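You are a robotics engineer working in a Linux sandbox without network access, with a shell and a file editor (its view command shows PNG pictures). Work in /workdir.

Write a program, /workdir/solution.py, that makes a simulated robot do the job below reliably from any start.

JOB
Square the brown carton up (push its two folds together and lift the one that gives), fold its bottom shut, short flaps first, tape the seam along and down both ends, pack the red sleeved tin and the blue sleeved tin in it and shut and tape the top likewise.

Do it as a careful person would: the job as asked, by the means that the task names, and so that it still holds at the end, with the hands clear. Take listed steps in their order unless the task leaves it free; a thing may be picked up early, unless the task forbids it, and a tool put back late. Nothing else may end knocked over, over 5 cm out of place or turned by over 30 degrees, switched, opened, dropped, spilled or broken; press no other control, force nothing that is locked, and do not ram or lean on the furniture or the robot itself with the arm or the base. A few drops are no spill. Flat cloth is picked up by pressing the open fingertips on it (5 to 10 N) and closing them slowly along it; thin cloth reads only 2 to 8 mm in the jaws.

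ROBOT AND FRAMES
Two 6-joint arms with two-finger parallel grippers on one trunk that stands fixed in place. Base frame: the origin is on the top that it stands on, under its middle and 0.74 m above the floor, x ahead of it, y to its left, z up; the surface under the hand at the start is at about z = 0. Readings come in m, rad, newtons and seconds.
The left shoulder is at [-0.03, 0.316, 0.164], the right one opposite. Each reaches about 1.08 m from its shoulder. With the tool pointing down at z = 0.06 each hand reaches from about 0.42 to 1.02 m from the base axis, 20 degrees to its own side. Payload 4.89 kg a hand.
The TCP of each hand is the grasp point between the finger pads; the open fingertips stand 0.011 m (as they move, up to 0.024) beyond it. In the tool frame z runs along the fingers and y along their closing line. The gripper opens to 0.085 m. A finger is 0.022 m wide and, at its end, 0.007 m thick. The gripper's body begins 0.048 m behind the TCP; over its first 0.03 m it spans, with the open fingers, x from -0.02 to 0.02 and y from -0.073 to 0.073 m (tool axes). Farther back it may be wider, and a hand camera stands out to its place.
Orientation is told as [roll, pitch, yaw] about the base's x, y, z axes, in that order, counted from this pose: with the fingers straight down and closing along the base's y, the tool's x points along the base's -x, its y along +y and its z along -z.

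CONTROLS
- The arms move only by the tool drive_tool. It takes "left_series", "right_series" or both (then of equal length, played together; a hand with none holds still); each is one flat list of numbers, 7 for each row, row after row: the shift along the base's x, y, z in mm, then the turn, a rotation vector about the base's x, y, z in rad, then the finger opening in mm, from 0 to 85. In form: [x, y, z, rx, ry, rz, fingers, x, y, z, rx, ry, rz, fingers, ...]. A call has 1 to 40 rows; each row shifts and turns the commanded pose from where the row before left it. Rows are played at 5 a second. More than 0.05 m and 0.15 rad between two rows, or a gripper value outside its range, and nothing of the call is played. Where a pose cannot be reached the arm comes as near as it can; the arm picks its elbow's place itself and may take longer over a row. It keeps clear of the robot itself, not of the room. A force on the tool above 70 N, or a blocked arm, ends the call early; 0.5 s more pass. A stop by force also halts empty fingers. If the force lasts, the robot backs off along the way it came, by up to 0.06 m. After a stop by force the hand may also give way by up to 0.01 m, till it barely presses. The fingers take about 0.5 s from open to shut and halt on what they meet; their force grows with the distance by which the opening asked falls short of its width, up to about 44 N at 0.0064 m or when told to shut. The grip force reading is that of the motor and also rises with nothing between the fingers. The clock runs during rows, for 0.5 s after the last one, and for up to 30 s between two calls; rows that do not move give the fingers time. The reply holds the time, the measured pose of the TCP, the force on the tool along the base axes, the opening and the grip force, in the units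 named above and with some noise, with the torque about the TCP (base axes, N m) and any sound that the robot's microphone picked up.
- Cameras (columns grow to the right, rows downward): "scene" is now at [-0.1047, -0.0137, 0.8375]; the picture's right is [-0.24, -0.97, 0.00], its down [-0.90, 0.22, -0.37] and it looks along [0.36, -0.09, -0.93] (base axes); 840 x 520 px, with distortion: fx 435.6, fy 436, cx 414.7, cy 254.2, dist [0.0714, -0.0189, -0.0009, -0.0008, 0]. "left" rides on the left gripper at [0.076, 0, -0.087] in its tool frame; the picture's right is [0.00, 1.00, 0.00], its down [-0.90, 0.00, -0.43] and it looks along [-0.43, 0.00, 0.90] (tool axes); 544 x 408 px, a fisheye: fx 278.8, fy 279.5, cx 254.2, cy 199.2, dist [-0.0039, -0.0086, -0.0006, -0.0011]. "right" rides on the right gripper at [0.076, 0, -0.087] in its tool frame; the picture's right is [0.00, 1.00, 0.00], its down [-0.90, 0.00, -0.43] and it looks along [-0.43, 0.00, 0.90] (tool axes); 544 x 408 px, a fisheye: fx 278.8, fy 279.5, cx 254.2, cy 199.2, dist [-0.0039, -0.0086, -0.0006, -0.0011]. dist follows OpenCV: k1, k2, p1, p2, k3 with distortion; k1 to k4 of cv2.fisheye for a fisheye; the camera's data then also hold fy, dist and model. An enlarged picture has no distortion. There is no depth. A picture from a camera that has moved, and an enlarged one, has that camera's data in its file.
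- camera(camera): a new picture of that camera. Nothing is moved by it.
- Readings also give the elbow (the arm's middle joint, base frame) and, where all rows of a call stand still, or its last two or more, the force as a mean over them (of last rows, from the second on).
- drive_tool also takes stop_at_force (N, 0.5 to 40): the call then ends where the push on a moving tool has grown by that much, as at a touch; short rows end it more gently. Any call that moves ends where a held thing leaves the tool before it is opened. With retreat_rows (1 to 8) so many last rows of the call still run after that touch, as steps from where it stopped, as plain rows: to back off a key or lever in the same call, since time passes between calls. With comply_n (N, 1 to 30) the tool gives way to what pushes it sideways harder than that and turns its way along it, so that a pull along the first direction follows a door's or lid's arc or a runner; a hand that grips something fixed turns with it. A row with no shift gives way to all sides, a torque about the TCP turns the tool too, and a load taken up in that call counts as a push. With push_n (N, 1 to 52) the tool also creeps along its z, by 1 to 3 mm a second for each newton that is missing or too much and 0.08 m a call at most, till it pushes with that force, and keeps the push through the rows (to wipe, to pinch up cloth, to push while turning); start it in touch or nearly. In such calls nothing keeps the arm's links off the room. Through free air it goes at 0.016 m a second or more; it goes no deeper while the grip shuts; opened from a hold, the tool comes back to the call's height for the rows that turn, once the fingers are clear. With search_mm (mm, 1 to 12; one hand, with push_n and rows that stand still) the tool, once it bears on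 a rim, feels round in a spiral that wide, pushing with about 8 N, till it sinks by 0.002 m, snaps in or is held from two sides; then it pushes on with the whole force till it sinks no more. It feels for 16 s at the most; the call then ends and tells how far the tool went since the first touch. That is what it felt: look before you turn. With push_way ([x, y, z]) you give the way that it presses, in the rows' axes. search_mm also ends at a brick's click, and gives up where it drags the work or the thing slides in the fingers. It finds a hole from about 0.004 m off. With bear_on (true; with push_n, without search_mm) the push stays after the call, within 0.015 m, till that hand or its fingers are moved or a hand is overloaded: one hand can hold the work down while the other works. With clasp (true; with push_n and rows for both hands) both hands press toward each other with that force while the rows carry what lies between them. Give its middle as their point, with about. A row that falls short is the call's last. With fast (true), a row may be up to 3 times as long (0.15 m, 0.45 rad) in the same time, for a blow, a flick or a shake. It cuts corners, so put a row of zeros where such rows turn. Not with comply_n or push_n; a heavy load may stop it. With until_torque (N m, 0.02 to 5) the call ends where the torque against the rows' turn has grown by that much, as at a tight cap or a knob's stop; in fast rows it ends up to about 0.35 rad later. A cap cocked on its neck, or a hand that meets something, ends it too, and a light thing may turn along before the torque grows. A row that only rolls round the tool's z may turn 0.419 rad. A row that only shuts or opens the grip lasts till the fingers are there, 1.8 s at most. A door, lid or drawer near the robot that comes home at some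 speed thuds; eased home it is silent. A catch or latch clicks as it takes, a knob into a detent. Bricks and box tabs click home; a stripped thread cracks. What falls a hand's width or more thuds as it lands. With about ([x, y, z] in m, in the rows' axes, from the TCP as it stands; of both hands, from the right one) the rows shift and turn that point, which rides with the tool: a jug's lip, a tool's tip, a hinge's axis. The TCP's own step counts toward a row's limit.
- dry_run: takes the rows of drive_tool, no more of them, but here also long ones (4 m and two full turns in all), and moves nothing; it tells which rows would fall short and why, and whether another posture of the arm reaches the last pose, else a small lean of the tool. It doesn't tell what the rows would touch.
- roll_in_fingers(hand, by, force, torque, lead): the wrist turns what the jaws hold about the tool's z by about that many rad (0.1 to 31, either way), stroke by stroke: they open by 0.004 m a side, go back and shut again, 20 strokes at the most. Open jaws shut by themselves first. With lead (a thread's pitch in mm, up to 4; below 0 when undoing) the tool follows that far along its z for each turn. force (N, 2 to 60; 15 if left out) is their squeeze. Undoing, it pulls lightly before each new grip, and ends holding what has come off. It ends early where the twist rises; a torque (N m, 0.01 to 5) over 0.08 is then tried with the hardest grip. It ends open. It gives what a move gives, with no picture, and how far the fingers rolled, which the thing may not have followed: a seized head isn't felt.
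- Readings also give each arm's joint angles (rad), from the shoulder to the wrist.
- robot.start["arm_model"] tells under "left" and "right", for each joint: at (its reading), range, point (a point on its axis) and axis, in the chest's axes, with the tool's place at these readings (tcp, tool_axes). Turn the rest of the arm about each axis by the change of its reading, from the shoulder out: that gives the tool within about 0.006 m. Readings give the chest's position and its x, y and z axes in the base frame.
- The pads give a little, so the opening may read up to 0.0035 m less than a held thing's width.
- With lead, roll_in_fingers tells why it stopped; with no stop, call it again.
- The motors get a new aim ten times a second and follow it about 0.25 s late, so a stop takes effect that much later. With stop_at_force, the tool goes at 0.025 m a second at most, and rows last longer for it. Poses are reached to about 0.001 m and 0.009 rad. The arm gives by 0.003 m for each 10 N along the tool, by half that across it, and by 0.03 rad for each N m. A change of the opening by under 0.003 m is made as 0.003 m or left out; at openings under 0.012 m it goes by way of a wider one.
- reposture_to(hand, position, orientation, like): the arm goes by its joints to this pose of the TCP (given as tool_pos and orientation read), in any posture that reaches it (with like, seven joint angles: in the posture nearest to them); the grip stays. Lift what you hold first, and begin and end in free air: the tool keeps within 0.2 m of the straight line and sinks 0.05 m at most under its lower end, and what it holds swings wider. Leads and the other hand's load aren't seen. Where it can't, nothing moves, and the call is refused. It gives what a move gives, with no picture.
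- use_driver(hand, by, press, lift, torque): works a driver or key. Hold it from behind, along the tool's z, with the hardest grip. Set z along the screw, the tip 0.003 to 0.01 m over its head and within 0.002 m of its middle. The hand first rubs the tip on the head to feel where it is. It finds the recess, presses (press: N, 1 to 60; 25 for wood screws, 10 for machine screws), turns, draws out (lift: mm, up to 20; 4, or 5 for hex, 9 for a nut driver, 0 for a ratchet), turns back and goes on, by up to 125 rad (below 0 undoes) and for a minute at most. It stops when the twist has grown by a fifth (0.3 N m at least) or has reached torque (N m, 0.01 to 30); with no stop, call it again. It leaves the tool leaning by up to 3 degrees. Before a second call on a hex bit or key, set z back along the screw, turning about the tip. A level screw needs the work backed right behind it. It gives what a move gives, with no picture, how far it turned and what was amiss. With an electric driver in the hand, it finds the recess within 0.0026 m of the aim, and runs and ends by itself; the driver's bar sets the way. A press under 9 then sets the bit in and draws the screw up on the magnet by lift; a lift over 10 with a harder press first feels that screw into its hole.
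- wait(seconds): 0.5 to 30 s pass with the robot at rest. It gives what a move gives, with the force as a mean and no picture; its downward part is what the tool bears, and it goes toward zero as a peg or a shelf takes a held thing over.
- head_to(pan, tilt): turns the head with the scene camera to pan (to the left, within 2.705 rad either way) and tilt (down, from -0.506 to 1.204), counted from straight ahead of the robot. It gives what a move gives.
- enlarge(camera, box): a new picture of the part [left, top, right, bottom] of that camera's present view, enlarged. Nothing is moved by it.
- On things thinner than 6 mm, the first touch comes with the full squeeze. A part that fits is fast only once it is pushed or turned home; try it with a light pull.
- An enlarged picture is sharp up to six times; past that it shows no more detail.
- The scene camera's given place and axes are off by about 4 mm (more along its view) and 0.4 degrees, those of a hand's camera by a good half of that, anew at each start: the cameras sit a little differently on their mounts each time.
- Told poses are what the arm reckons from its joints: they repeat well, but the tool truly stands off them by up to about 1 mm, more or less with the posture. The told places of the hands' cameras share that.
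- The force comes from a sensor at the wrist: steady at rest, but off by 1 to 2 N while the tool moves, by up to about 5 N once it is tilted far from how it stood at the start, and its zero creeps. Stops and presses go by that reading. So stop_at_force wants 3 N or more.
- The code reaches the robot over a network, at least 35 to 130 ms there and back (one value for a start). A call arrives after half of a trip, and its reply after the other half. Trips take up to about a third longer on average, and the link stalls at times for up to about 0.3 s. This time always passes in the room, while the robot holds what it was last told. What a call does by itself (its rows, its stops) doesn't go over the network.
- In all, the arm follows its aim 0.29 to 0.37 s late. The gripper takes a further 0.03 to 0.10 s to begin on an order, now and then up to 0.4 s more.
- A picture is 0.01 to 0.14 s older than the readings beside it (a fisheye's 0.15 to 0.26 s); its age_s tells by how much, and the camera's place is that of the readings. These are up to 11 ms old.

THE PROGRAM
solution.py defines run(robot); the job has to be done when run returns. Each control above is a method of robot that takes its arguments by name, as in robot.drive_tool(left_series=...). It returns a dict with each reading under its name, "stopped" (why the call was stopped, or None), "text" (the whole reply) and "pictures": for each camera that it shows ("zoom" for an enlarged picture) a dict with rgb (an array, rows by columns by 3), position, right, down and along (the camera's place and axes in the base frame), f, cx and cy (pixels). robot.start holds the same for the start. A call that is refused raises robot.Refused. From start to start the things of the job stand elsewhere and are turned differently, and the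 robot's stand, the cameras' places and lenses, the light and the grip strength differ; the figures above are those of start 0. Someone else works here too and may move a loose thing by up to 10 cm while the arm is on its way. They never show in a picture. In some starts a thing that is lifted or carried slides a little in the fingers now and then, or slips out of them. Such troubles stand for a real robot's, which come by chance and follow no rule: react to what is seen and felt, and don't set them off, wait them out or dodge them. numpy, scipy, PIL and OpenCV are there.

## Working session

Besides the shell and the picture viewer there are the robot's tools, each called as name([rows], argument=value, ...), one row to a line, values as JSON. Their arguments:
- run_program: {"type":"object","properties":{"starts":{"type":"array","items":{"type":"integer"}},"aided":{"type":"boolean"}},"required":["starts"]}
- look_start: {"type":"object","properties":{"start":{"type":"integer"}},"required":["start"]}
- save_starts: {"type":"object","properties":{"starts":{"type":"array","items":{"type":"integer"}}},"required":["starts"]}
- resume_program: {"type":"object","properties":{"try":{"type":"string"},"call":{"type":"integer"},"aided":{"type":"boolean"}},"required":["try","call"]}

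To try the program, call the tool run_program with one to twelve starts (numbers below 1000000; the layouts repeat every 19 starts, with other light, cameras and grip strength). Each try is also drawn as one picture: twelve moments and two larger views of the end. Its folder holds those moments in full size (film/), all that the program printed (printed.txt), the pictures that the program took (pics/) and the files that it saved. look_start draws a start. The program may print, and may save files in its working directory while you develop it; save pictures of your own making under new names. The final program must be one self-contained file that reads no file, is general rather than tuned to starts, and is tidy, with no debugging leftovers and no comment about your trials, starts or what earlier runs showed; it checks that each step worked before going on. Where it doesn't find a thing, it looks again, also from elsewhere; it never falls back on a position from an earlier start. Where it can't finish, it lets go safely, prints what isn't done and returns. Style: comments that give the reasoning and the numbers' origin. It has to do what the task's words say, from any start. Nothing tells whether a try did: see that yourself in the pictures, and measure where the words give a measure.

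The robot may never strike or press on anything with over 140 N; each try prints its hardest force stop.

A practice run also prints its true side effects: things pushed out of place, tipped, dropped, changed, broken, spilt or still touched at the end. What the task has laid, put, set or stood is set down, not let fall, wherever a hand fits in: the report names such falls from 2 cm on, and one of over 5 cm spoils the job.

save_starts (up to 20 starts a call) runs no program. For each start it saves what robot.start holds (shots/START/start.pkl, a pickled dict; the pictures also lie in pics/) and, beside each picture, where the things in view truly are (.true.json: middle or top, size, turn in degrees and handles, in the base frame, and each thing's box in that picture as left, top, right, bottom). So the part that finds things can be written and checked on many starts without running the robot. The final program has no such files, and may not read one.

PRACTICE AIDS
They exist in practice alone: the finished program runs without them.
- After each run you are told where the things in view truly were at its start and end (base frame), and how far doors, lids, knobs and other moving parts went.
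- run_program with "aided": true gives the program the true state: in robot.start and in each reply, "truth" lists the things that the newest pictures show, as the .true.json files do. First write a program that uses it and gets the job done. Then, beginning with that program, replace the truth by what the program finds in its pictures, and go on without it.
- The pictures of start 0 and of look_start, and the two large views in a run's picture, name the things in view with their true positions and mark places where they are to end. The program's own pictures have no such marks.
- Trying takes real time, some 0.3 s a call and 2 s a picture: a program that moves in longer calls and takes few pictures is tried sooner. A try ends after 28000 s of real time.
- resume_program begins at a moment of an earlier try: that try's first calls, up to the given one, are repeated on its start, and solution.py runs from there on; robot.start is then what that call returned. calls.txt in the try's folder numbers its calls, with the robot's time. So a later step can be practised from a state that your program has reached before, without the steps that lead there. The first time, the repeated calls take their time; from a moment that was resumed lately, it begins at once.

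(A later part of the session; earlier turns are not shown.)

```bash
cd /workdir && for r in 009 010; do echo == $r; sed -n '/^def run/,$p' runs/${r}_start1/solution.py; tail -c 3500 runs/${r}_start1/printed.txt; tail -3 runs/${r}_start1/calls.txt; done
```

```text
== 009
def run(robot):
    b=Bot(robot); a=rad(-83);u=np.array([np.cos(a),np.sin(a),0]); t=np.cross(Z,u); o=np.array([0.305,0.099,0])
    b.grip={'left':50,'right':50}
    Rl=frame(lean(u,rad(9)),-u); Rr=frame(lean(-u,rad(15)),u); q=np.array([-0.011,0,0.0212])
    # true commanded poses: 6 mm beyond the measured ones
    b.cmd['left']=T(u*0.0055)@b.cmd['left']; b.cmd['right']=T(-u*0.0055)@b.cmd['right']
    def c(th): return o+u*(0.1+0.15*np.cos(rad(th)))+Z*(0.004+0.15*np.sin(rad(th)))
    def R(th,sq=0.0,dn=0.0): return at(c(th)-u*sq-Z*dn,Rr,q)
    b.go(left=at(o-u*0.099+Z*0.0045,Rl,q),right=[R(15,0.004),R(22,0.002),R(30,0.002)],step=0.005); b.rep('30')
    b.go(right=[R(40,0.001,0.004),R(50,0,0.008),R(60,0,0.01)],step=0.008); b.rep('60')
    b.zoom(o+u*0.07+Z*0.05,0.2); b.carton()
    Rl2=frame(lean(u,rad(40)),-u)
    b.go(left=at(o-u*0.107+Z*0.016,Rl2,q),step=0.008); b.rep('lean')
    for th in(90,105,120):
        b.go(right=[R(x,0,0.012) for x in range(70,th+1,5)],step=0.015); b.rep('%d'%th)
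        b.zoom(o+u*0.02+Z*0.08,0.2); b.carton()
        b.go(right=[R(x,-0.003,0.012) for x in range(th,49,-5)],step=0.015); b.wait(1)
        b.zoom(o+u*0.02+Z*0.08,0.2); b.carton('back')
30 t=30 |l p[290,212,22] F[-3.2,25.3,0.4] M[0.32,0.02,0.17] w50.8 |r p[335,-144,98] F[1.6,-21.5,8.8] M[-0.15,0.16,0.03] w51.1
60 t=33 |l p[290,213,22] F[-3.1,26.8,-1.9] M[0.38,-0.07,0.22] w50.4 |r p[329,-90,150] F[0.6,-18.3,26.7] M[0.18,0.38,0.08] w51.4
 left_wall=61.1 right_wall=61.1 back_wall=118.9 left_top=0.0 left_bottom=0.0 right_top=-0.0 right_bottom=-0.0 front_top=0.1 back_top=0.0 front_bottom=0.1 back_bottom=0.0 {'centre': [0.305, 0.097, 0.002], 'size': [0.2, 0.101, 0.004], 'yaw': -83.0, 'tilt': 0}
SHORT left 0.013 0.41 [0.009, -0.213, 0.0, 2.779, 2.606, 1.279, -1.435] ["left hand out of reach, approached as far as the arm can: row 2 (row 2: the arm would meet the robot's body; short by 0.003 m and 0.105 rad)"]
lean t=34 |l p[291,215,23] F[-2.8,21.7,-1.0] M[0.22,0.09,0.18] w50.4 |r p[328,-90,150] F[0.2,-18.4,26.9] M[0.2,0.35,0.06] w51.4 {left hand out of reach,approached as far as the arm can: row 2 (row 2: the arm would meet the robot's body; short by 0.003 m and 0.105 rad)}
90 t=36 |l p[308,214,34] F[-8.6,31.1,0.4] M[-3.18,-0.56,-0.35] w50.4 |r p[321,-17,170] F[3.3,-24.1,28.1] M[0.01,0.29,-1.06] w52.2
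 left_wall=97.6 right_wall=97.6 left_top=0.0 left_bottom=0.0 back_wall=82.4 right_top=-0.0 right_bottom=-0.0 back_top=0.0 back_bottom=0.0 front_top=0.1 front_bottom=0.1 {'centre': [0.313, 0.093, 0.011], 'size': [0.2, 0.101, 0.004], 'yaw': -86.0, 'tilt': 5}
back left_wall=50.3 right_wall=50.3 left_bottom=0.0 left_top=0.0 back_wall=129.7 right_top=-0.0 right_bottom=-0.0 back_top=0.0 back_bottom=0.0 front_bottom=0.1 front_top=0.2 {'centre': [0.308, 0.096, 0.003], 'size': [0.2, 0.101, 0.004], 'yaw': -83.0, 'tilt': 1}
105 t=44 |l p[306,211,32] F[-0.2,3.8,-2.9] M[-0.58,-0.04,-0.02] w50.4 |r p[315,12,156] F[-0.7,0.4,5.0] M[-0.05,0.02,0.09] w49.7 STOP row 11 (right hand): the held thing left the tool
 right_wall=133.3 left_wall=133.3 back_wall=46.7 right_top=-0.0 right_bottom=-0.0 left_top=0.0 left_bottom=0.0 back_top=0.0 back_bottom=0.0 front_top=0.4 front_bottom=0.1 {'centre': [0.311, 0.057, 0.03], 'size': [0.2, 0.101, 0.004], 'yaw': -85.0, 'tilt': 17}
back left_wall=83.6 right_wall=83.6 left_top=0.0 back_wall=96.4 right_top=-0.0 left_bottom=0.0 right_bottom=-0.0 back_top=0.0 back_bottom=0.0 front_top=0.9 front_bottom=0.2 {'centre': [0.314, 0.043, 0.002], 'size': [0.2, 0.101, 0.004], 'yaw': -84.0, 'tilt': 0}
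120 t=53 |l p[345,225,54] F[0.7,6.9,-2.8] M[-0.75,0.02,-0.14] w50.4 |r p[318,36,157] F[-1.8,-4.6,5.5] M[-0.05,-0.1,0.31] w49.3 STOP row 13 (right hand): the force on the tool passed its limit at 90 N (the readings are from after the stop) {stops so far: 2,the hardest at 90 N}
 right_wall=135.0 left_wall=135.0 left_top=0.0 back_wall=45.0 right_top=-0.0 right_bottom=-0.0 back_top=0.0 left_bottom=0.0 back_bottom=0.0 front_top=0.9 front_bottom=0.2 {'centre': [0.316, 0.083, 0.035], 'size': [0.2, 0.101, 0.004], 'yaw': -89.0, 'tilt': 19}
back left_top=0.0 left_wall=56.7 right_wall=56.7 right_top=-0.0 front_top=1.2 back_wall=123.3 right_bottom=-0.0 back_top=0.0 left_bottom=0.0 back_bottom=0.0 front_bottom=0.2 {'centre': [0.287, 0.097, 0.002], 'size': [0.2, 0.101, 0.004], 'yaw': -83.0, 'tilt': 0}
37 56.7 s drive_tool
38 58.3 s wait
39 58.4 s enlarge
== 010
def run(robot):
    b=Bot(robot); b.head(-0.3,1.15)
    g=np.array([0.27,-0.27,0.03]); A=np.array
    b.go(left=[b.by('left',Z*0.08),T([0.35,0.25,0.33],R0)],right=[b.by('right',Z*0.05),T([0.42,-0.3,0.35],R0)])
    b.go(right=look(A([0.29,-0.28,0.3]),g+X*0.06)); b.zoom(g,0.16,'right')
    n=np.array([0.36,-0.335,0.03])
    b.go(right=look(A([0.36,-0.335,0.2]),n)); b.zoom(n,0.045,'right')
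    b.go(right=look(A([0.47,-0.38,0.17]),n)); b.zoom(n,0.06,'right')
    b.go(right=look(A([0.42,-0.41,0.3]),n));
    b.go(right=look(A([0.33,-0.47,0.15]),n)); b.zoom(n,0.07,'right')
    b.go(right=[b.by('right',Z*0.15),T([0.45,-0.5,0.35],R0)])
    b.go(left=look(A([0.38,-0.17,0.15]),n)); b.zoom(n,0.06,'left')
    b.go(left=[b.by('left',Z*0.15),T([0.35,0.25,0.33],R0)])
    b.zoom(A([0.16,-0.235,0.03]),0.08)
20 27.4 s drive_tool
21 27.5 s camera
22 27.6 s enlarge
```

```bash
cd /workdir && sed -n '/^def run/,$p' runs/008_start1/solution.py; tail -c 1500 runs/008_start1/printed.txt; python3 - <<'E'
import json,glob
for k in range(19):
    th={}
    for c in ('scene','left','right'):
        for t in json.load(open(f'/workdir/shots/{k}/pics/000_{c}.true.json'))['things']:
            if t['name']=='leaflet' and t['yaw']==-90: continue
            th[t['name']]=t
    f=lambda n: '(%.2f %.2f %4d)'%(*th[n]['centre'][:2],th[n]['yaw']) if n in th else '?'
    print(k,'C',f('brown carton'),'R',f('red sleeved tin'),'B',f('blue sleeved tin'),'G',f('red tape gun'),'L',f('leaflet'))
E
```

```text
def run(robot):
    b=Bot(robot); a=rad(-83);u=np.array([np.cos(a),np.sin(a),0]); t=np.cross(Z,u); o=np.array([0.305,0.099,0])
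    b.grip={'left':50,'right':50}; b.rep('0')
    for k in range(5):
        b.go(right=b.by('right',Z*0.004-u*0.0005),n=2); b.rep('k%d'%k)
        if k in(1,4): b.zoom(o+u*0.07,0.2); b.carton()
        if b.r['stopped']: break
0.1667,-0.3238,0.4001],[0.4695,-0.0764,0.373],[0.3892,0.022,0.373],[0.4665,0.0851,0.2729]],'axis': [[0.0,0.0,1.0],[-0.6327,0.7744,0.0],[0.0,0.0,0.0],[-0.6327,0.7744,0.0],[0.6327,-0.7744,0.0],[-0.7744,-0.6327,0.0013],[-0.0009,-0.0009,-1.0]],'slides': [False,False,False,False,False,False,False],'tcp': [0.4664,0.085,0.1308],'tool_axes': [[-1.0,0.0003,0.0009],[0.0003,1.0,-0.0009],[-0.0009,-0.0009,-1.0]]}}}
k0 t=22 |l p[291,211,23] F[-4.8,42.6,6.9] M[0.52,0.08,-0.09] w50.8 |r p[338,-163,30] F[5.9,-43.1,0.4] M[-0.64,-0.1,0.11] w50.4
k1 t=23 |l p[291,212,23] F[-5.4,42.9,6.8] M[0.51,-0.03,-0.12] w50.8 |r p[338,-162,35] F[5.6,-42.9,1.7] M[-0.65,-0.1,0.09] w50.4
 left_wall=5.0 back_wall=175.0 left_top=0.0 left_bottom=0.0 front_top=0.0 front_bottom=0.0 back_top=0.0 back_bottom=0.0 right_bottom=-0.0 {'centre': [0.305, 0.099, 0.002], 'size': [0.2, 0.101, 0.004], 'yaw': -83.0, 'tilt': 0}
k2 t=25 |l p[291,212,23] F[-5.5,43.4,6.7] M[0.47,-0.06,-0.09] w50.8 |r p[338,-162,39] F[4.7,-43.1,2.4] M[-0.67,-0.03,0.11] w50.8
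k3 t=26 |l p[291,212,23] F[-5.4,43.2,6.8] M[0.53,-0.03,-0.09] w50.8 |r p[338,-161,44] F[4.5,-42.2,3.4] M[-0.66,-0.08,0.12] w50.8
k4 t=27 |l p[291,212,23] F[-5.2,43.4,6.7] M[0.52,0.02,-0.06] w50.8 |r p[338,-161,48] F[4.3,-41.7,4.3] M[-0.61,-0.01,0.14] w50.8
 left_wall=10.3 back_wall=169.8 left_top=0.0 left_bottom=0.0 right_bottom=-0.0 front_top=0.0 front_bottom=0.0 back_top=0.0 back_bottom=0.0 {'centre': [0.305, 0.099, 0.002], 'size': [0.2, 0.101, 0.004], 'yaw': -83.0, 'tilt': 0}
0 C (0.19 -0.23 -116) R (0.14 0.02  -73) B (0.33 0.03  -56) G (0.21 -0.60  -13) L ?
1 C (0.30 0.10  -83) R (0.22 0.29 -137) B (0.44 0.30 -126) G ? L (0.58 -0.01  -95)
2 C ? R (0.21 -0.41  -15) B (0.48 -0.46  -83) G (0.27 -0.96   17) L ?
3 C (0.20 -0.07 -111) R (0.17 0.12   73) B (0.39 0.06 -152) G (0.30 -0.51  -11) L (0.60 -0.19  -88)
4 C (0.21 -0.23  -58) R (0.15 -0.04  139) B (0.41 -0.00  -76) G (0.26 -0.60   30) L (0.57 -0.31  -89)
5 C (0.31 -0.27  -92) R (0.30 -0.05    4) B (0.43 0.00  -70) G (0.23 -0.58   -5) L (0.53 -0.36  -91)
6 C ? R (0.20 -0.07   18) B (0.43 -0.04   35) G (0.19 -0.61   26) L (0.54 -0.41  -88)
7 C (0.33 -0.22 -128) R (0.11 -0.09  -79) B (0.42 -0.02 -165) G (0.24 -0.63   24) L (0.59 -0.37  -91)
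8 C (0.23 -0.27  -87) R (0.12 -0.04 -175) B (0.31 -0.03   39) G ? L (0.58 -0.37  -88)
9 C (0.32 -0.07  -99) R (0.17 0.15  -48) B (0.37 0.12 -124) G ? L (0.59 -0.08  -91)
10 C (0.33 0.02  -94) R (0.18 0.25  105) B (0.40 0.30  -60) G ? L (0.58 -0.05  -88)
11 C (0.25 -0.29  -74) R (0.23 -0.09   29) B (0.40 -0.09   72) G (0.21 -0.61   -4) L ?
12 C (0.24 -0.10  -81) R (0.20 0.09  -26) B (0.45 0.07   61) G ? L (0.58 -0.24  -88)
13 C (0.28 -0.22 -113) R (0.18 0.02 -172) B (0.43 0.07   66) G (0.19 -0.59   -9) L (0.52 -0.26  -98)
14 C (0.17 -0.21  -86) R (0.15 0.01 -118) B (0.43 0.02  115) G (0.22 -0.57  -10) L (0.52 -0.27  -87)
15 C (0.21 -0.14 -101) R (0.30 0.08   13) B (0.45 0.09  -72) G ? L (0.58 -0.18  -91)
16 C (0.25 -0.11 -103) R (0.16 0.12  -26) B (0.39 0.12  171) G ? L (0.59 -0.15  -92)
17 C (0.16 -0.09  -81) R (0.18 0.09  108) B (0.42 0.07 -179) G (0.28 -0.56   15) L (0.57 -0.27  -86)
18 C (0.20 -0.16  -62) R (0.14 0.05 -167) B (0.45 -0.03 -129) G (0.25 -0.55    2) L (0.53 -0.32  -92)
```

```bash
cd /workdir && cat > dev/tops.py <<'E'
import sys; sys.path.insert(0,'/workdir/dev'); from xlib import *
ims=[]
for k in sys.argv[1:]:
    P=loadpic(f'/workdir/shots/{k}/pics/000_scene.png')
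    G=T([0,0,0.0],np.array([[0,1,0],[-1,0,0],[0,0,1.]]))
    im=rect(P,G,-0.55,0.85,-0.1,0.7,0.0021,0.1); cv2.putText(im,k,(30,40),0,1,(0,255,0),2); ims.append(im)
while len(ims)%3: ims.append(ims[0]*0)
cv2.imwrite('/workdir/v/a.png',np.vstack([np.hstack(ims[i:i+3]) for i in range(0,len(ims),3)]))
E
python3 dev/tops.py 0 1 3 4 5 6 7 8 11 13 14 17; python3 - <<'E'
import json,glob
for k in range(19):
    th=[]
    for c in ('scene','left','right'):
        th+=json.load(open(f'/workdir/shots/{k}/pics/000_{c}.true.json'))['things']
    s=sorted({(t['centre'][1],t['centre'][0],t['name']) for t in th if not any(w in t['name'] for w in('carton','sleeved','gun'))})
    print(k,[(n,round(x,2),round(y,2)) for y,x,n in s if y<0.4][:7])
E
```

```text
0 [('round pie tin', 0.57, -0.65), ('leaflet', 0.55, -0.33), ('round pie tin', 0.56, 0.06), ('thumb nut', 0.23, 0.14), ('thumb nut', 0.27, 0.14), ('end handle', 0.38, 0.16), ('tack pin', 0.27, 0.2)]
1 [('leaflet', 0.58, -0.01)]
2 [('round pie tin', 0.62, -0.27), ('end handle', 0.42, -0.22), ('flat strap', 0.42, 0.05), ('flat strap', 0.47, 0.05), ('leaflet', 0.6, 0.05)]
3 [('leaflet', 0.6, -0.19), ('round pie tin', 0.61, 0.15), ('thumb nut', 0.32, 0.24), ('end handle', 0.42, 0.26), ('round pie tin', 0.62, 0.28), ('tack pin', 0.32, 0.3), ('end handle', 0.42, 0.33)]
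4 [('round pie tin', 0.62, -0.7), ('leaflet', 0.57, -0.31), ('round pie tin', 0.61, 0.01), ('thumb nut', 0.28, 0.1), ('thumb nut', 0.32, 0.1), ('end handle', 0.42, 0.11), ('round pie tin', 0.62, 0.13)]
5 [('round pie tin', 0.62, -0.7), ('leaflet', 0.53, -0.36), ('round pie tin', 0.61, 0.01), ('thumb nut', 0.32, 0.1), ('end handle', 0.42, 0.11), ('round pie tin', 0.62, 0.13)]
6 [('round pie tin', 0.57, -0.75), ('leaflet', 0.54, -0.41), ('round pie tin', 0.56, -0.04), ('thumb nut', 0.19, 0.04), ('thumb nut', 0.23, 0.04), ('thumb nut', 0.27, 0.04), ('end handle', 0.38, 0.06)]
7 [('leaflet', 0.59, -0.37), ('round pie tin', 0.61, 0.01), ('thumb nut', 0.28, 0.1), ('thumb nut', 0.32, 0.1), ('end handle', 0.42, 0.11), ('round pie tin', 0.62, 0.13), ('tack pin', 0.28, 0.15)]
8 [('round pie tin', 0.62, -0.7), ('leaflet', 0.58, -0.37), ('round pie tin', 0.61, 0.01), ('thumb nut', 0.28, 0.1), ('thumb nut', 0.32, 0.1), ('end handle', 0.42, 0.11), ('round pie tin', 0.62, 0.13)]
9 [('leaflet', 0.59, -0.08), ('round pie tin', 0.61, 0.2), ('thumb nut', 0.32, 0.29), ('end handle', 0.42, 0.31), ('round pie tin', 0.62, 0.33), ('tack pin', 0.32, 0.35), ('end handle', 0.42, 0.38)]
10 [('leaflet', 0.58, -0.05)]
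11 [('leaflet', 0.59, -0.36), ('round pie tin', 0.61, 0.01), ('thumb nut', 0.28, 0.1), ('thumb nut', 0.32, 0.1), ('end handle', 0.42, 0.11), ('round pie tin', 0.62, 0.13), ('tack pin', 0.32, 0.15)]
12 [('round pie tin', 0.62, -0.6), ('leaflet', 0.58, -0.24), ('round pie tin', 0.61, 0.1), ('thumb nut', 0.28, 0.2), ('thumb nut', 0.32, 0.2), ('end handle', 0.42, 0.21), ('round pie tin', 0.62, 0.23)]
13 [('round pie tin', 0.57, -0.65), ('leaflet', 0.52, -0.26), ('round pie tin', 0.56, 0.06), ('end handle', 0.38, 0.16), ('round pie tin', 0.57, 0.18), ('end handle', 0.38, 0.23)]
14 [('round pie tin', 0.57, -0.65), ('leaflet', 0.52, -0.27), ('round pie tin', 0.56, 0.06), ('thumb nut', 0.27, 0.14), ('end handle', 0.38, 0.16), ('round pie tin', 0.57, 0.18)]
15 [('round pie tin', 0.62, -0.6), ('leaflet', 0.58, -0.18), ('round pie tin', 0.61, 0.1), ('thumb nut', 0.32, 0.2), ('end handle', 0.42, 0.21), ('round pie tin', 0.62, 0.23), ('tack pin', 0.32, 0.25)]
16 [('leaflet', 0.59, -0.15), ('round pie tin', 0.61, 0.15), ('thumb nut', 0.28, 0.24), ('thumb nut', 0.32, 0.24), ('end handle', 0.42, 0.26), ('round pie tin', 0.62, 0.28), ('tack pin', 0.24, 0.3)]
17 [('round pie tin', 0.62, -0.6), ('leaflet', 0.57, -0.27), ('round pie tin', 0.61, 0.1), ('thumb nut', 0.32, 0.2), ('end handle', 0.42, 0.21), ('round pie tin', 0.62, 0.23), ('tack pin', 0.32, 0.25)]
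18 [('round pie tin', 0.62, -0.6), ('leaflet', 0.53, -0.32), ('round pie tin', 0.61, 0.1), ('thumb nut', 0.28, 0.2), ('thumb nut', 0.32, 0.2), ('end handle', 0.42, 0.21), ('round pie tin', 0.62, 0.23)]
```

View /workdir/v/a.png

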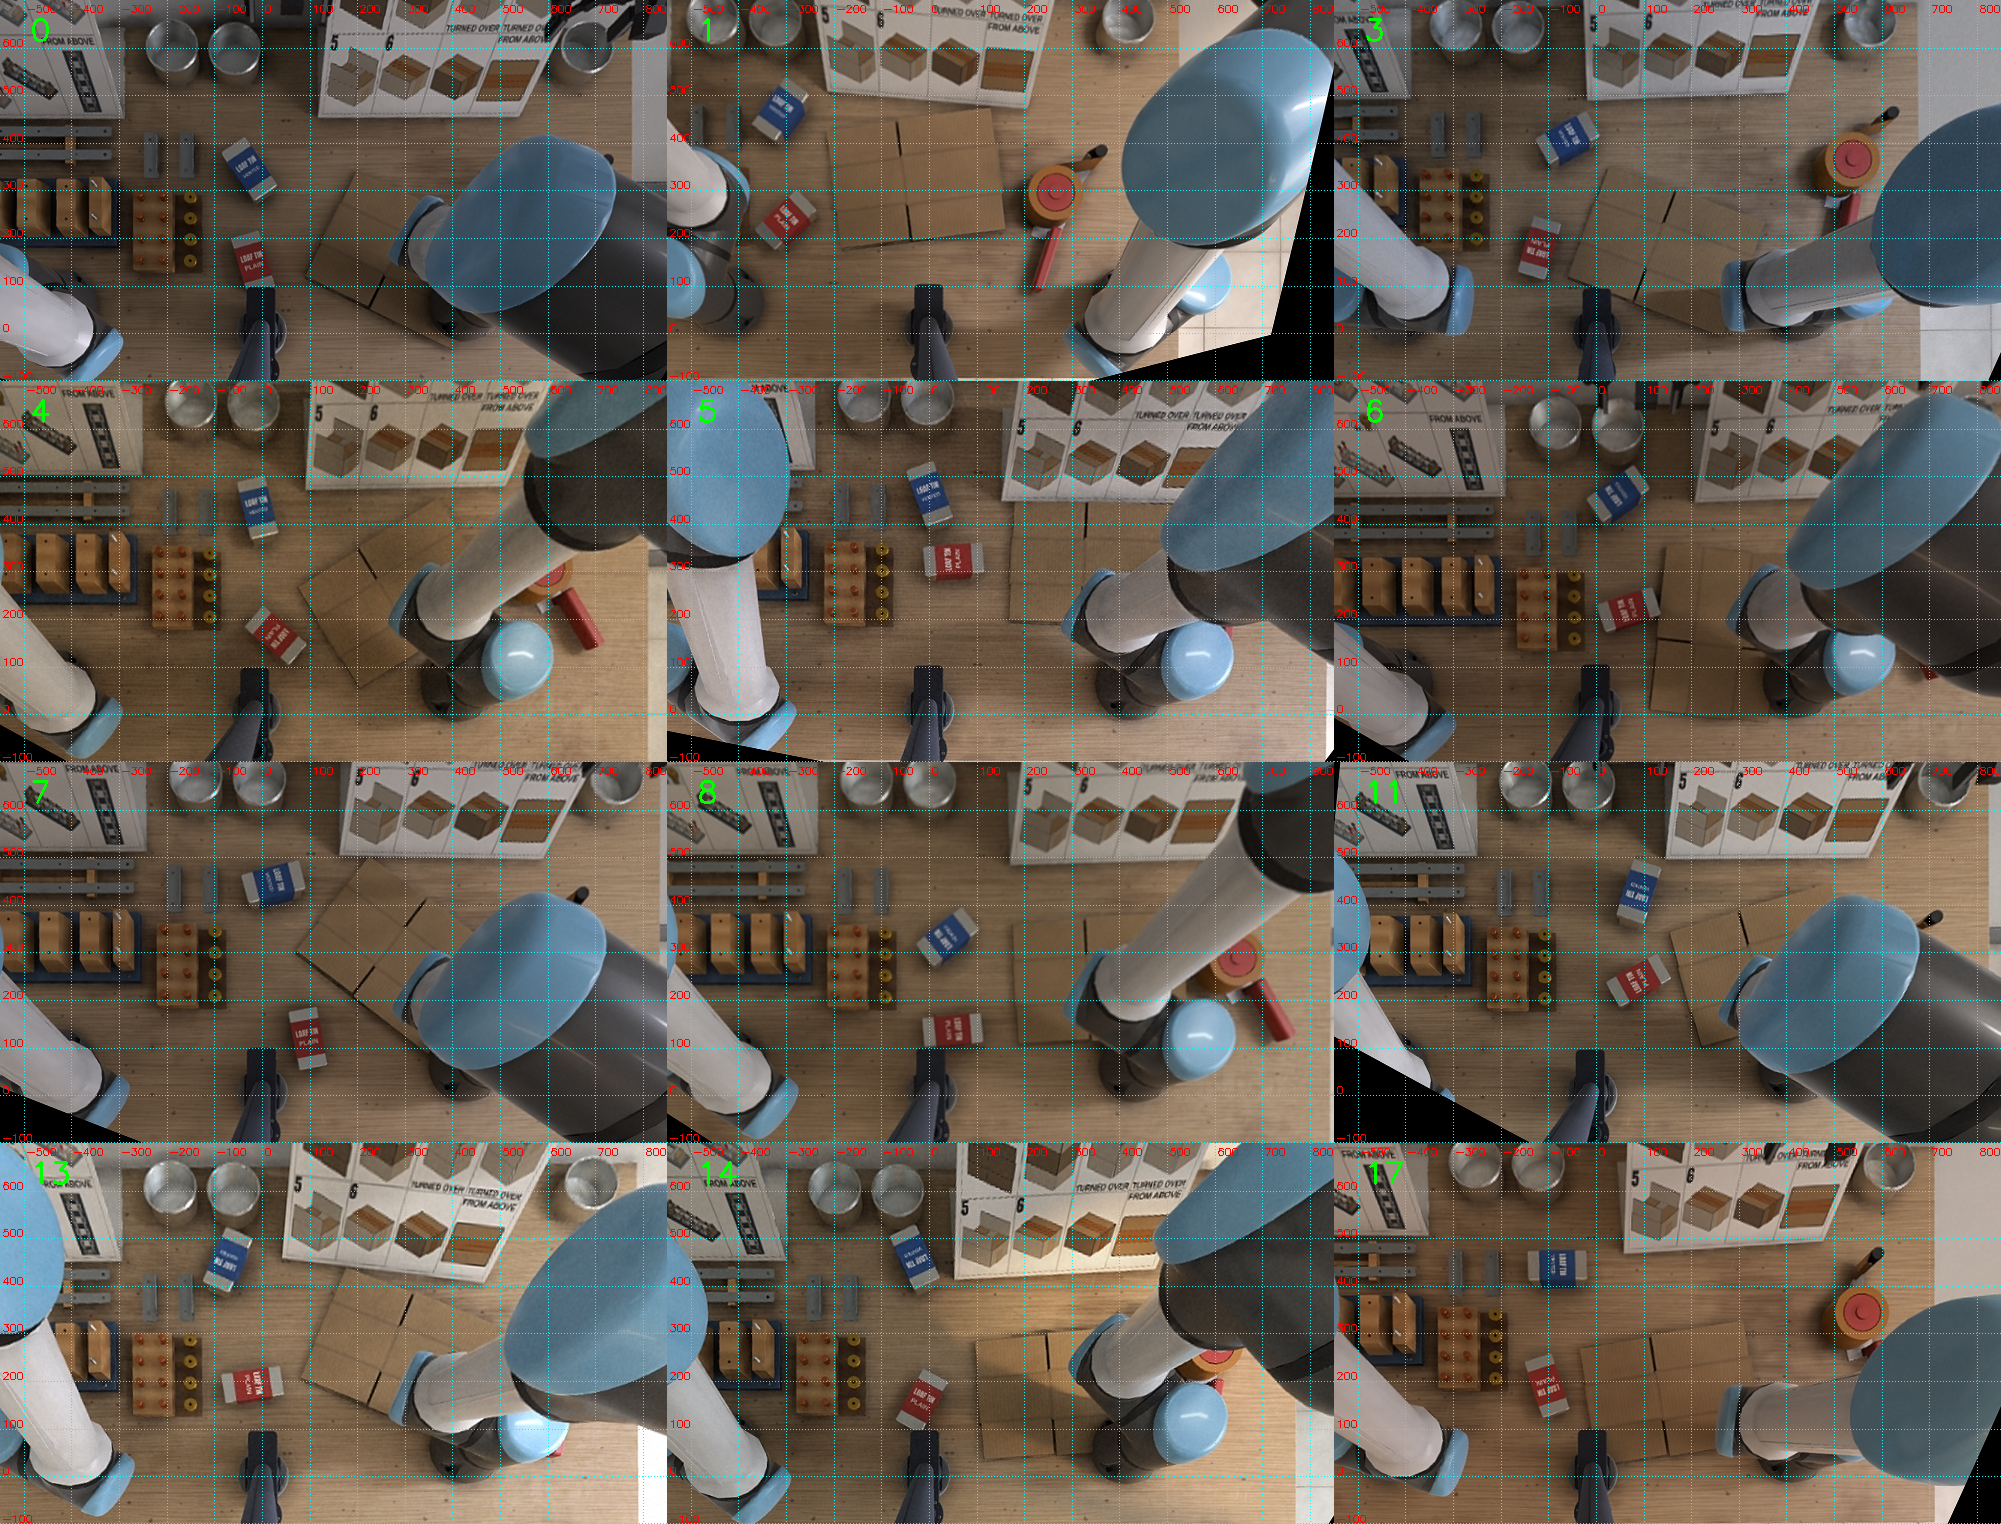

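```bash
cd /workdir
dev/mk.sh <<'E'
def run(robot):
    b=Bot(robot); A=np.array; b.head(0,1.2); b.cam(); o,u,t=cframe(b); b.carton()
    R=frame(-Z,u); c=o+u*0.075
    b.go(left=[b.by('left',Z*0.08),T([0.35,0.3,0.33],R0)],right=[b.by('right',Z*0.05),T(c+Z*0.15,R),T(c+Z*0.035,R)],gr=85)
    b.go(right=T(c+Z*0.01,R),stop_at_force=5); b.rep('touch',['right'])
    b.go(right=b.by('right',-Z*0.003)); b.wait(); b.rep('press',['right'])
    M=b.cmd['right']
    for k in(0.25,0.5,1):
        b.go(right=T(M[:3,3]+A([-0.02,-0.08,0])*k,rot(Z,rad(-7)*k)@M[:3,:3]),step=0.005); b.rep('drag',['right']); b.cam(); b.carton()
    b.go(right=b.by('right',Z*0.1)); b.cam(); b.carton()
E
python3 dev/mock.py 1
```

```text
mock done 7 calls; q {'left': [-0.049, -0.507, 1.985, 1.477, 1.571, -0.049], 'right': [0.687, 0.007, 2.223, 2.23, 1.571, -0.883]}
```

run_program(starts=[1], aided=true)

```text
start 1: the program ran to its end; ended at 17 s after 14 calls; force stops 0; side effects: none; picture: runs/017_start1/film.png
truly, at the start (base frame, m): brown carton middle [0.305, 0.1, 0.002], turned -83.0 degrees; red sleeved tin middle [0.218, 0.287, 0.021], turned -137.0 degrees; brown carton inside top [0.261, 0.095, 0.079], turned -83.0 degrees; blue sleeved tin middle [0.439, 0.297, 0.021], turned -126.0 degrees; leaflet middle [0.578, -0.007, 0.133], turned -95.0 degrees; flat strap middle [0.418, 0.75, 0.015], turned -90.0 degrees; flat strap middle [0.466, 0.75, 0.015], turned -90.0 degrees; brown carton left top flap middle [0.386, 0.135, 0.008], turned to 0.0 degrees (shut 90.0, open 0.0); brown carton front top flap middle [0.393, 0.111, 0.002], turned to 0.0 degrees (shut 90.0, open 0.0); brown carton back top flap middle [0.411, -0.038, 0.011], turned to 0.0 degrees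 (shut 90.0, open 0.0); leaflet middle [0.597, 0.75, 0.133], turned -90.0 degrees; brown carton left wall middle [0.302, 0.125, 0.008], turned to 2.0 degrees (shut 90.0, open 0.0); brown carton back wall middle [0.323, -0.049, 0.011], turned to 178.0 degrees (shut 90.0, open 0.0); tack pin middle [0.324, 0.495, 0.025], turned -90.0 degrees; tack pin middle [0.281, 0.495, 0.025], turned -90.0 degrees; tack pin middle [0.238, 0.495, 0.025], turned -90.0 degrees
truly, at the end (base frame, m): brown carton middle [0.301, 0.034, 0.002], turned -89.0 degrees; red sleeved tin middle [0.218, 0.287, 0.021], turned -137.0 degrees; brown carton inside top [0.256, 0.033, 0.079], turned -89.0 degrees; blue sleeved tin middle [0.439, 0.297, 0.021], turned -126.0 degrees; brown carton back wall middle [0.303, -0.116, 0.011], turned to 178.0 degrees (shut 90.0, open 0.0); brown carton back bottom flap middle [0.214, -0.117, 0.011], turned to 0.0 degrees (shut 90.0, open 0.0); brown carton back top flap middle [0.391, -0.115, 0.011], turned to 0.0 degrees (shut 90.0, open 0.0); brown carton left wall middle [0.3, 0.059, 0.008], turned to 2.0 degrees (shut 90.0, open 0.0); brown carton front bottom flap middle [0.212, 0.033, 0.002], turned to 0.1 degrees (shut 90.0, open 0.0); brown carton front top flap middle [0.39, 0.035, 0.002], turned to 0.1 degrees (shut 90.0, open 0.0); brown carton left bottom flap middle [0.215, 0.058, 0.008], turned to 0.0 degrees (shut 90.0, open 0.0); brown carton left top flap middle [0.385, 0.06, 0.008], turned to 0.0 degrees (shut 90.0, open 0.0); red tape gun middle [0.226, -0.265, 0.029], turned -22.0 degrees; leaflet middle [0.578, -0.007, 0.133], turned -95.0 degrees; thumb nut middle [0.324, 0.395, 0.018], turned -90.0 degrees; thumb nut middle [0.281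, 0.395, 0.018], turned -90.0 degrees
truly, parts that move: brown carton left top flap turns from 90 (shut) to 0 (open) degrees: 0 at the start, 0 to 0 on the way, 0 at the end; brown carton front top flap turns from 90 (shut) to 0 (open) degrees: 0 at the start, 0 to 0.1 on the way, 0.1 at the end; brown carton back top flap turns from 90 (shut) to 0 (open) degrees: 0 at the start, 0 to 0 on the way, 0 at the end; brown carton left wall turns from 90 (shut) to 0 (open) degrees: 2 at the start, 2 to 2 on the way, 2 at the end; brown carton back wall turns from 90 (shut) to 0 (open) degrees: 178 at the start, 178 to 178 on the way, 178 at the end; brown carton back bottom flap turns from 90 (shut) to 0 (open) degrees: 0 at the start, 0 to 0 on the way, 0 at the end; brown carton front bottom flap turns from 90 (shut) to 0 (open) degrees: 0 at the start, 0 to 0.1 on the way, 0.1 at the end; brown carton left bottom flap turns from 90 (shut) to 0 (open) degrees: 0 at the start, 0 to 0 on the way, 0 at the end
 left_top=0.0 front_top=0.0 back_top=0.0 left_wall=2.0 back_wall=178.0 {'centre': [0.305, 0.1, 0.002], 'size': [0.2, 0.101, 0.004], 'yaw': -83.0, 'tilt': 0}
touch t=8 |r p[314,26,23] F[-0.7,-0.2,1.7] M[-0.02,-0.05,0.01] w85.1 STOP row 1 (right hand): force
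press t=10 |r p[314,26,23] F[-1.0,-1.7,7.7] M[0.01,0.02,0.02] w85.8
drag t=11 |r p[310,8,23] F[0.3,3.3,6.2] M[0.0,-0.12,0.03] w85.8
 back_wall=178.0 left_wall=2.0 back_top=0.0 back_bottom=0.0 front_top=0.0 front_bottom=0.1 left_top=0.0 left_bottom=0.0 {'centre': [0.304, 0.083, 0.002], 'size': [0.2, 0.101, 0.004], 'yaw': -84.0, 'tilt': 0}
drag t=13 |r p[305,-13,23] F[2.1,3.2,6.1] M[-0.13,0.14,0.0] w85.8
 back_wall=178.0 left_wall=2.0 back_bottom=0.0 front_bottom=0.1 back_top=0.0 front_top=0.0 left_bottom=0.0 left_top=0.0 {'centre': [0.303, 0.063, 0.002], 'size': [0.2, 0.101, 0.004], 'yaw': -86.0, 'tilt': 0}
drag t=16 |r p[295,-51,23] F[2.1,4.4,6.0] M[-0.05,-0.04,0.08] w85.8
 back_wall=178.0 back_bottom=0.0 left_wall=2.0 back_top=0.0 front_bottom=0.1 front_top=0.1 left_bottom=0.0 left_top=0.0 {'centre': [0.301, 0.034, 0.002], 'size': [0.2, 0.101, 0.004], 'yaw': -89.0, 'tilt': 0}
 back_wall=178.0 back_bottom=0.0 back_top=0.0 left_wall=2.0 front_bottom=0.1 front_top=0.1 left_bottom=0.0 left_top=0.0 {'centre': [0.301, 0.034, 0.002], 'size': [0.2, 0.101, 0.004], 'yaw': -89.0, 'tilt': 0}
```

```bash
cd /workdir
cat > /tmp/a.py <<'E'
import sys; sys.path.insert(0,'/workdir/dev'); from xlib import *
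def clasp(h,c,lam,psi,cam):
    n=Y if h=='right' else -Y
    dn=-Z*np.cos(psi)+X*np.sin(psi)
    z=n*np.cos(lam)+dn*np.sin(lam); R=frame(z,cam*n)
    return at(c-n*0.104,R,[cam*0.011,0,0.02])
for cx,cy in((0.3,0.0),(0.3,-0.06),(0.3,-0.11),(0.27,-0.06),(0.33,-0.06),(0.33,-0.11)):
  for lam in(20,30,40,50,60):
    o='(%.2f %.2f) lam %d:'%(cx,cy,lam)
    for h in('right',):
      for cam in(1,-1):
        for fl in(1,-1):
            ok=''
            for psi in range(90,-91,-15):
                c=clear(h,ik(h,clasp(h,np.array([cx,cy,0.09]),rad(lam),rad(psi),cam),fl),op=0.06)
                ok+='#' if c[0]>0 else c[1][-1] if 'limit' in c[1] else '.'
            o+=' c%+d f%+d %s'%(cam,fl,ok)
    print(o)
E
python3 /tmp/a.py
```

```text
(0.30 0.00) lam 20: c+1 f+1 22222.####### c+1 f-1 .....#####333 c-1 f+1 22222.####### c-1 f-1 .....#####333
(0.30 0.00) lam 30: c+1 f+1 21..22####### c+1 f-1 .5...#####33. c-1 f+1 21..22####### c-1 f-1 .....#####33.
(0.30 0.00) lam 40: c+1 f+1 .11.22####### c+1 f-1 .2..#####333. c-1 f+1 .11.22####### c-1 f-1 .2..#####333.
(0.30 0.00) lam 50: c+1 f+1 ..222.####### c+1 f-1 22..#####33.. c-1 f+1 ..222.####### c-1 f-1 22..#####33..
(0.30 0.00) lam 60: c+1 f+1 ..222######## c+1 f-1 2..#####33##. c-1 f+1 ..222######## c-1 f-1 2..#####33##.
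(0.30 -0.06) lam 20: c+1 f+1 2222..####### c+1 f-1 ....5.###3333 c-1 f+1 22225.####### c-1 f-1 ......###3333
(0.30 -0.06) lam 30: c+1 f+1 ..222.####### c+1 f-1 ......###3333 c-1 f+1 ..222.####### c-1 f-1 ......###3333
(0.30 -0.06) lam 40: c+1 f+1 ....2.####### c+1 f-1 ...2..###333. c-1 f+1 ....2.####### c-1 f-1 ...2..###333.
(0.30 -0.06) lam 50: c+1 f+1 ....2.####### c+1 f-1 .....###333.. c-1 f+1 ....2.####### c-1 f-1 .....###333..
(0.30 -0.06) lam 60: c+1 f+1 ...22.####### c+1 f-1 .....###33##. c-1 f+1 ...22.####### c-1 f-1 .....###33##.
(0.30 -0.11) lam 20: c+1 f+1 222......#### c+1 f-1 .....5...3333 c-1 f+1 222..5...#### c-1 f-1 .........3333
(0.30 -0.11) lam 30: c+1 f+1 ..22....##### c+1 f-1 ........33333 c-1 f+1 ..22....##### c-1 f-1 ........33333
(0.30 -0.11) lam 40: c+1 f+1 .......###### c+1 f-1 ....5..#3333. c-1 f+1 ....5..###### c-1 f-1 .......#3333.
(0.30 -0.11) lam 50: c+1 f+1 ......####### c+1 f-1 ......##333.. c-1 f+1 ......####### c-1 f-1 ......##333..
(0.30 -0.11) lam 60: c+1 f+1 ......####### c+1 f-1 .....###33##. c-1 f+1 ......####### c-1 f-1 .....###33##.
(0.27 -0.06) lam 20: c+1 f+1 ..222....#### c+1 f-1 .........#.33 c-1 f+1 ..222....#### c-1 f-1 .........#.33
(0.27 -0.06) lam 30: c+1 f+1 ....2...##### c+1 f-1 ....5...##333 c-1 f+1 ....2...##### c-1 f-1 ........##333
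(0.27 -0.06) lam 40: c+1 f+1 .......###### c+1 f-1 ....2..##333. c-1 f+1 ....5..###### c-1 f-1 ....2..##333.
(0.27 -0.06) lam 50: c+1 f+1 ....1.####### c+1 f-1 ......###33.. c-1 f+1 ....1.####### c-1 f-1 ......###33..
(0.27 -0.06) lam 60: c+1 f+1 ....2.####### c+1 f-1 .....###333#. c-1 f+1 ....2.####### c-1 f-1 .....###333#.
(0.33 -0.06) lam 20: c+1 f+1 ....######### c+1 f-1 ....5####3333 c-1 f+1 ....5######## c-1 f-1 ....#####3333
(0.33 -0.06) lam 30: c+1 f+1 22222######## c+1 f-1 ...5.####333. c-1 f+1 22222######## c-1 f-1 .....####333.
(0.33 -0.06) lam 40: c+1 f+1 ..222.####### c+1 f-1 .....###333.. c-1 f+1 ..222.####### c-1 f-1 .....###333..
(0.33 -0.06) lam 50: c+1 f+1 ...22.####### c+1 f-1 ....####333.. c-1 f+1 ...22.####### c-1 f-1 ....####333..
(0.33 -0.06) lam 60: c+1 f+1 ..1.2######## c+1 f-1 ....####33##. c-1 f+1 ..1.2######## c-1 f-1 ....####33##.
(0.33 -0.11) lam 20: c+1 f+1 ....######### c+1 f-1 ....####33333 c-1 f+1 ....######### c-1 f-1 ....####33333
(0.33 -0.11) lam 30: c+1 f+1 2222.######## c+1 f-1 ....5###3333. c-1 f+1 22225######## c-1 f-1 .....###3333.
(0.33 -0.11) lam 40: c+1 f+1 ...2.######## c+1 f-1 .....###333.. c-1 f+1 ...2.######## c-1 f-1 .....###333..
(0.33 -0.11) lam 50: c+1 f+1 ....2######## c+1 f-1 ...2.###33#.. c-1 f+1 ....2######## c-1 f-1 ...2.###33#..
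(0.33 -0.11) lam 60: c+1 f+1 ....2######## c+1 f-1 .....###33##. c-1 f+1 ....2######## c-1 f-1 .....###33##.
```

```bash
cd /workdir && sed -n '/^def run/,$p' runs/007_start1/solution.py; dev/mk.sh <<'E'
def run(robot):
    b=Bot(robot); A=np.array; b.head(0,1.2); b.cam(); o,u,t=cframe(b); b.carton()
    q=A([-0.011,0,0.0212]); LL,LR=20,15
    def Lp(o,u,d=0,z=0.002): return at(o-u*(0.1-d)+Z*z,frame(lean(u,rad(LL)),-u),q)
    def c(o,u,th): return o+u*(0.1+0.15*np.cos(rad(th)))+Z*(0.004+0.15*np.sin(rad(th)))
    def Rp(o,u,th,d=0,z=0.002): return at(c(o,u,th)-u*d+Z*z,frame(lean(-u,rad(LR)),u),q)
    LL=10
    b.go(left=[b.by('left',Z*0.08),Lp(o,u,-0.012,0.15),Lp(o,u,-0.012,0.02)],right=[b.by('right',Z*0.05),Rp(o,u,2,-0.012,0.15),Rp(o,u,2,-0.012,0.02)],gl=50,gr=50)
    b.go(left=Lp(o,u,-0.008,0.0025),right=Rp(o,u,2,-0.008),step=0.01)
    b.go(left=Lp(o,u,0.003,0.0025),right=Rp(o,u,2,0.003),step=0.002); b.rep('sq')
    b.go(right=[Rp(o,u,th,0.003) for th in(4,6,8,10)],step=0.003); b.rep('10'); b.cam(); b.carton()
    b.go(right=[Rp(o,u,th,0.002,0.001) for th in range(15,61,5)],step=0.01); b.rep('60'); b.cam(); b.carton()
    o2=A([0.3,-0.02,0]); u2=-Y
    LL=20
    b.go(left=Lp(o2,u2,0.001,0.004),right=Rp(o2,u2,60,0.0,0.001),step=0.012); b.rep('slid'); b.cam(); b.carton()
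    o,u=o2,u2
    b.go(left=Lp(o,u,-0.003,0.004),right=[Rp(o,u,th,0.0,-0.003) for th in range(65,81,5)],step=0.01); b.rep('80'); b.cam(); b.carton()
    b.go(left=[Lp(o,u,-0.02,0.006),Lp(o,u,-0.07,0.03),Lp(o,u,-0.16,0.15)],step=0.015); b.rep('left off'); b.cam(); b.carton()
    for a,e in((85,101),(105,121),(125,136)):
        b.go(right=[Rp(o,u,th,0.0,-0.003) for th in range(a,e,5)],step=0.01); b.rep(str(e-1),['right']); b.cam(); b.carton()
    b.zoom(o+Z*0.08,0.2); b.wait(2); b.rep('wait',['right'])
    b.go(right=[Rp(o,u,th,0.0,0.0) for th in range(130,94,-5)]+[Rp(o,u,90,-0.01,0.01),Rp(o,u,85,-0.04,0.04)],step=0.01); b.rep('back',['right']); b.cam(); b.carton()
E
python3 dev/mock.py 1
```

```text
def run(robot):
    b=Bot(robot); o,u,t=cframe(b); b.head(0.05,1.15)
    Rl=frame(lean(u,rad(9)),-u); Rr=frame(lean(-u,rad(15)),u); q=[-0.011,0,0.0212]
    b.go(left=[b.by('left',Z*0.05),at(o-u*0.108+Z*0.2,Rl,q),at(o-u*0.108+Z*0.01,Rl,q)],right=[T([0.35,0.0,0.33],Rr),at(o+u*0.258+Z*0.2,Rr,q),at(o+u*0.258+Z*0.012,Rr,q)],gl=50,gr=50)
    for h in('left','right'):
        b.go(**{h:b.by(h,-Z*0.015)},step=0.002,stop_at_force=3); print(ap(b.pose(h),[0.011,0,0.0212]),b.r[h+'_tool_pos'],b.F(h))
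    zl=ap(b.pose('left'),[0.011,0,0.0212])[2];zr=ap(b.pose('right'),[0.011,0,0.0212])[2]
    b.go(left=at(o-u*0.1+Z*(0.004+zl),Rl,q),right=at(o+u*0.25+Z*(0.0092+zr),Rr,q),step=0.004); b.rep('at')
    for k in range(9):
        b.go(left=b.by('left',u*0.002),right=b.by('right',-u*0.002),n=2); b.rep('k%d'%k)
        if k in(8,): b.zoom(o+u*0.07,0.2); b.carton()
        if b.r['stopped']: break
mock done 12 calls; q {'left': [-0.238, -0.676, 2.487, 1.726, 1.232, -1.824], 'right': [0.136, -0.549, 2.339, 1.827, 1.311, -1.43]}
```

```bash
cd /workdir && sed -i 's/Lp(o,u,-0.008,0.0025)/Lp(o,u,-0.008,0.004)/; s/Lp(o,u,0.003,0.0025)/Lp(o,u,0.003,0.004)/; s/Lp(o2,u2,0.001,0.004)/Lp(o2,u2,0.001,0.009)/; s/Lp(o,u,-0.003,0.004)/Lp(o,u,-0.002,0.009)/; s/Lp(o,u,-0.02,0.006)/Lp(o,u,-0.02,0.01)/' solution.py && python3 dev/mock.py 1
```

```text
mock done 12 calls; q {'left': [-0.238, -0.676, 2.487, 1.726, 1.232, -1.824], 'right': [0.136, -0.549, 2.339, 1.827, 1.311, -1.43]}
```

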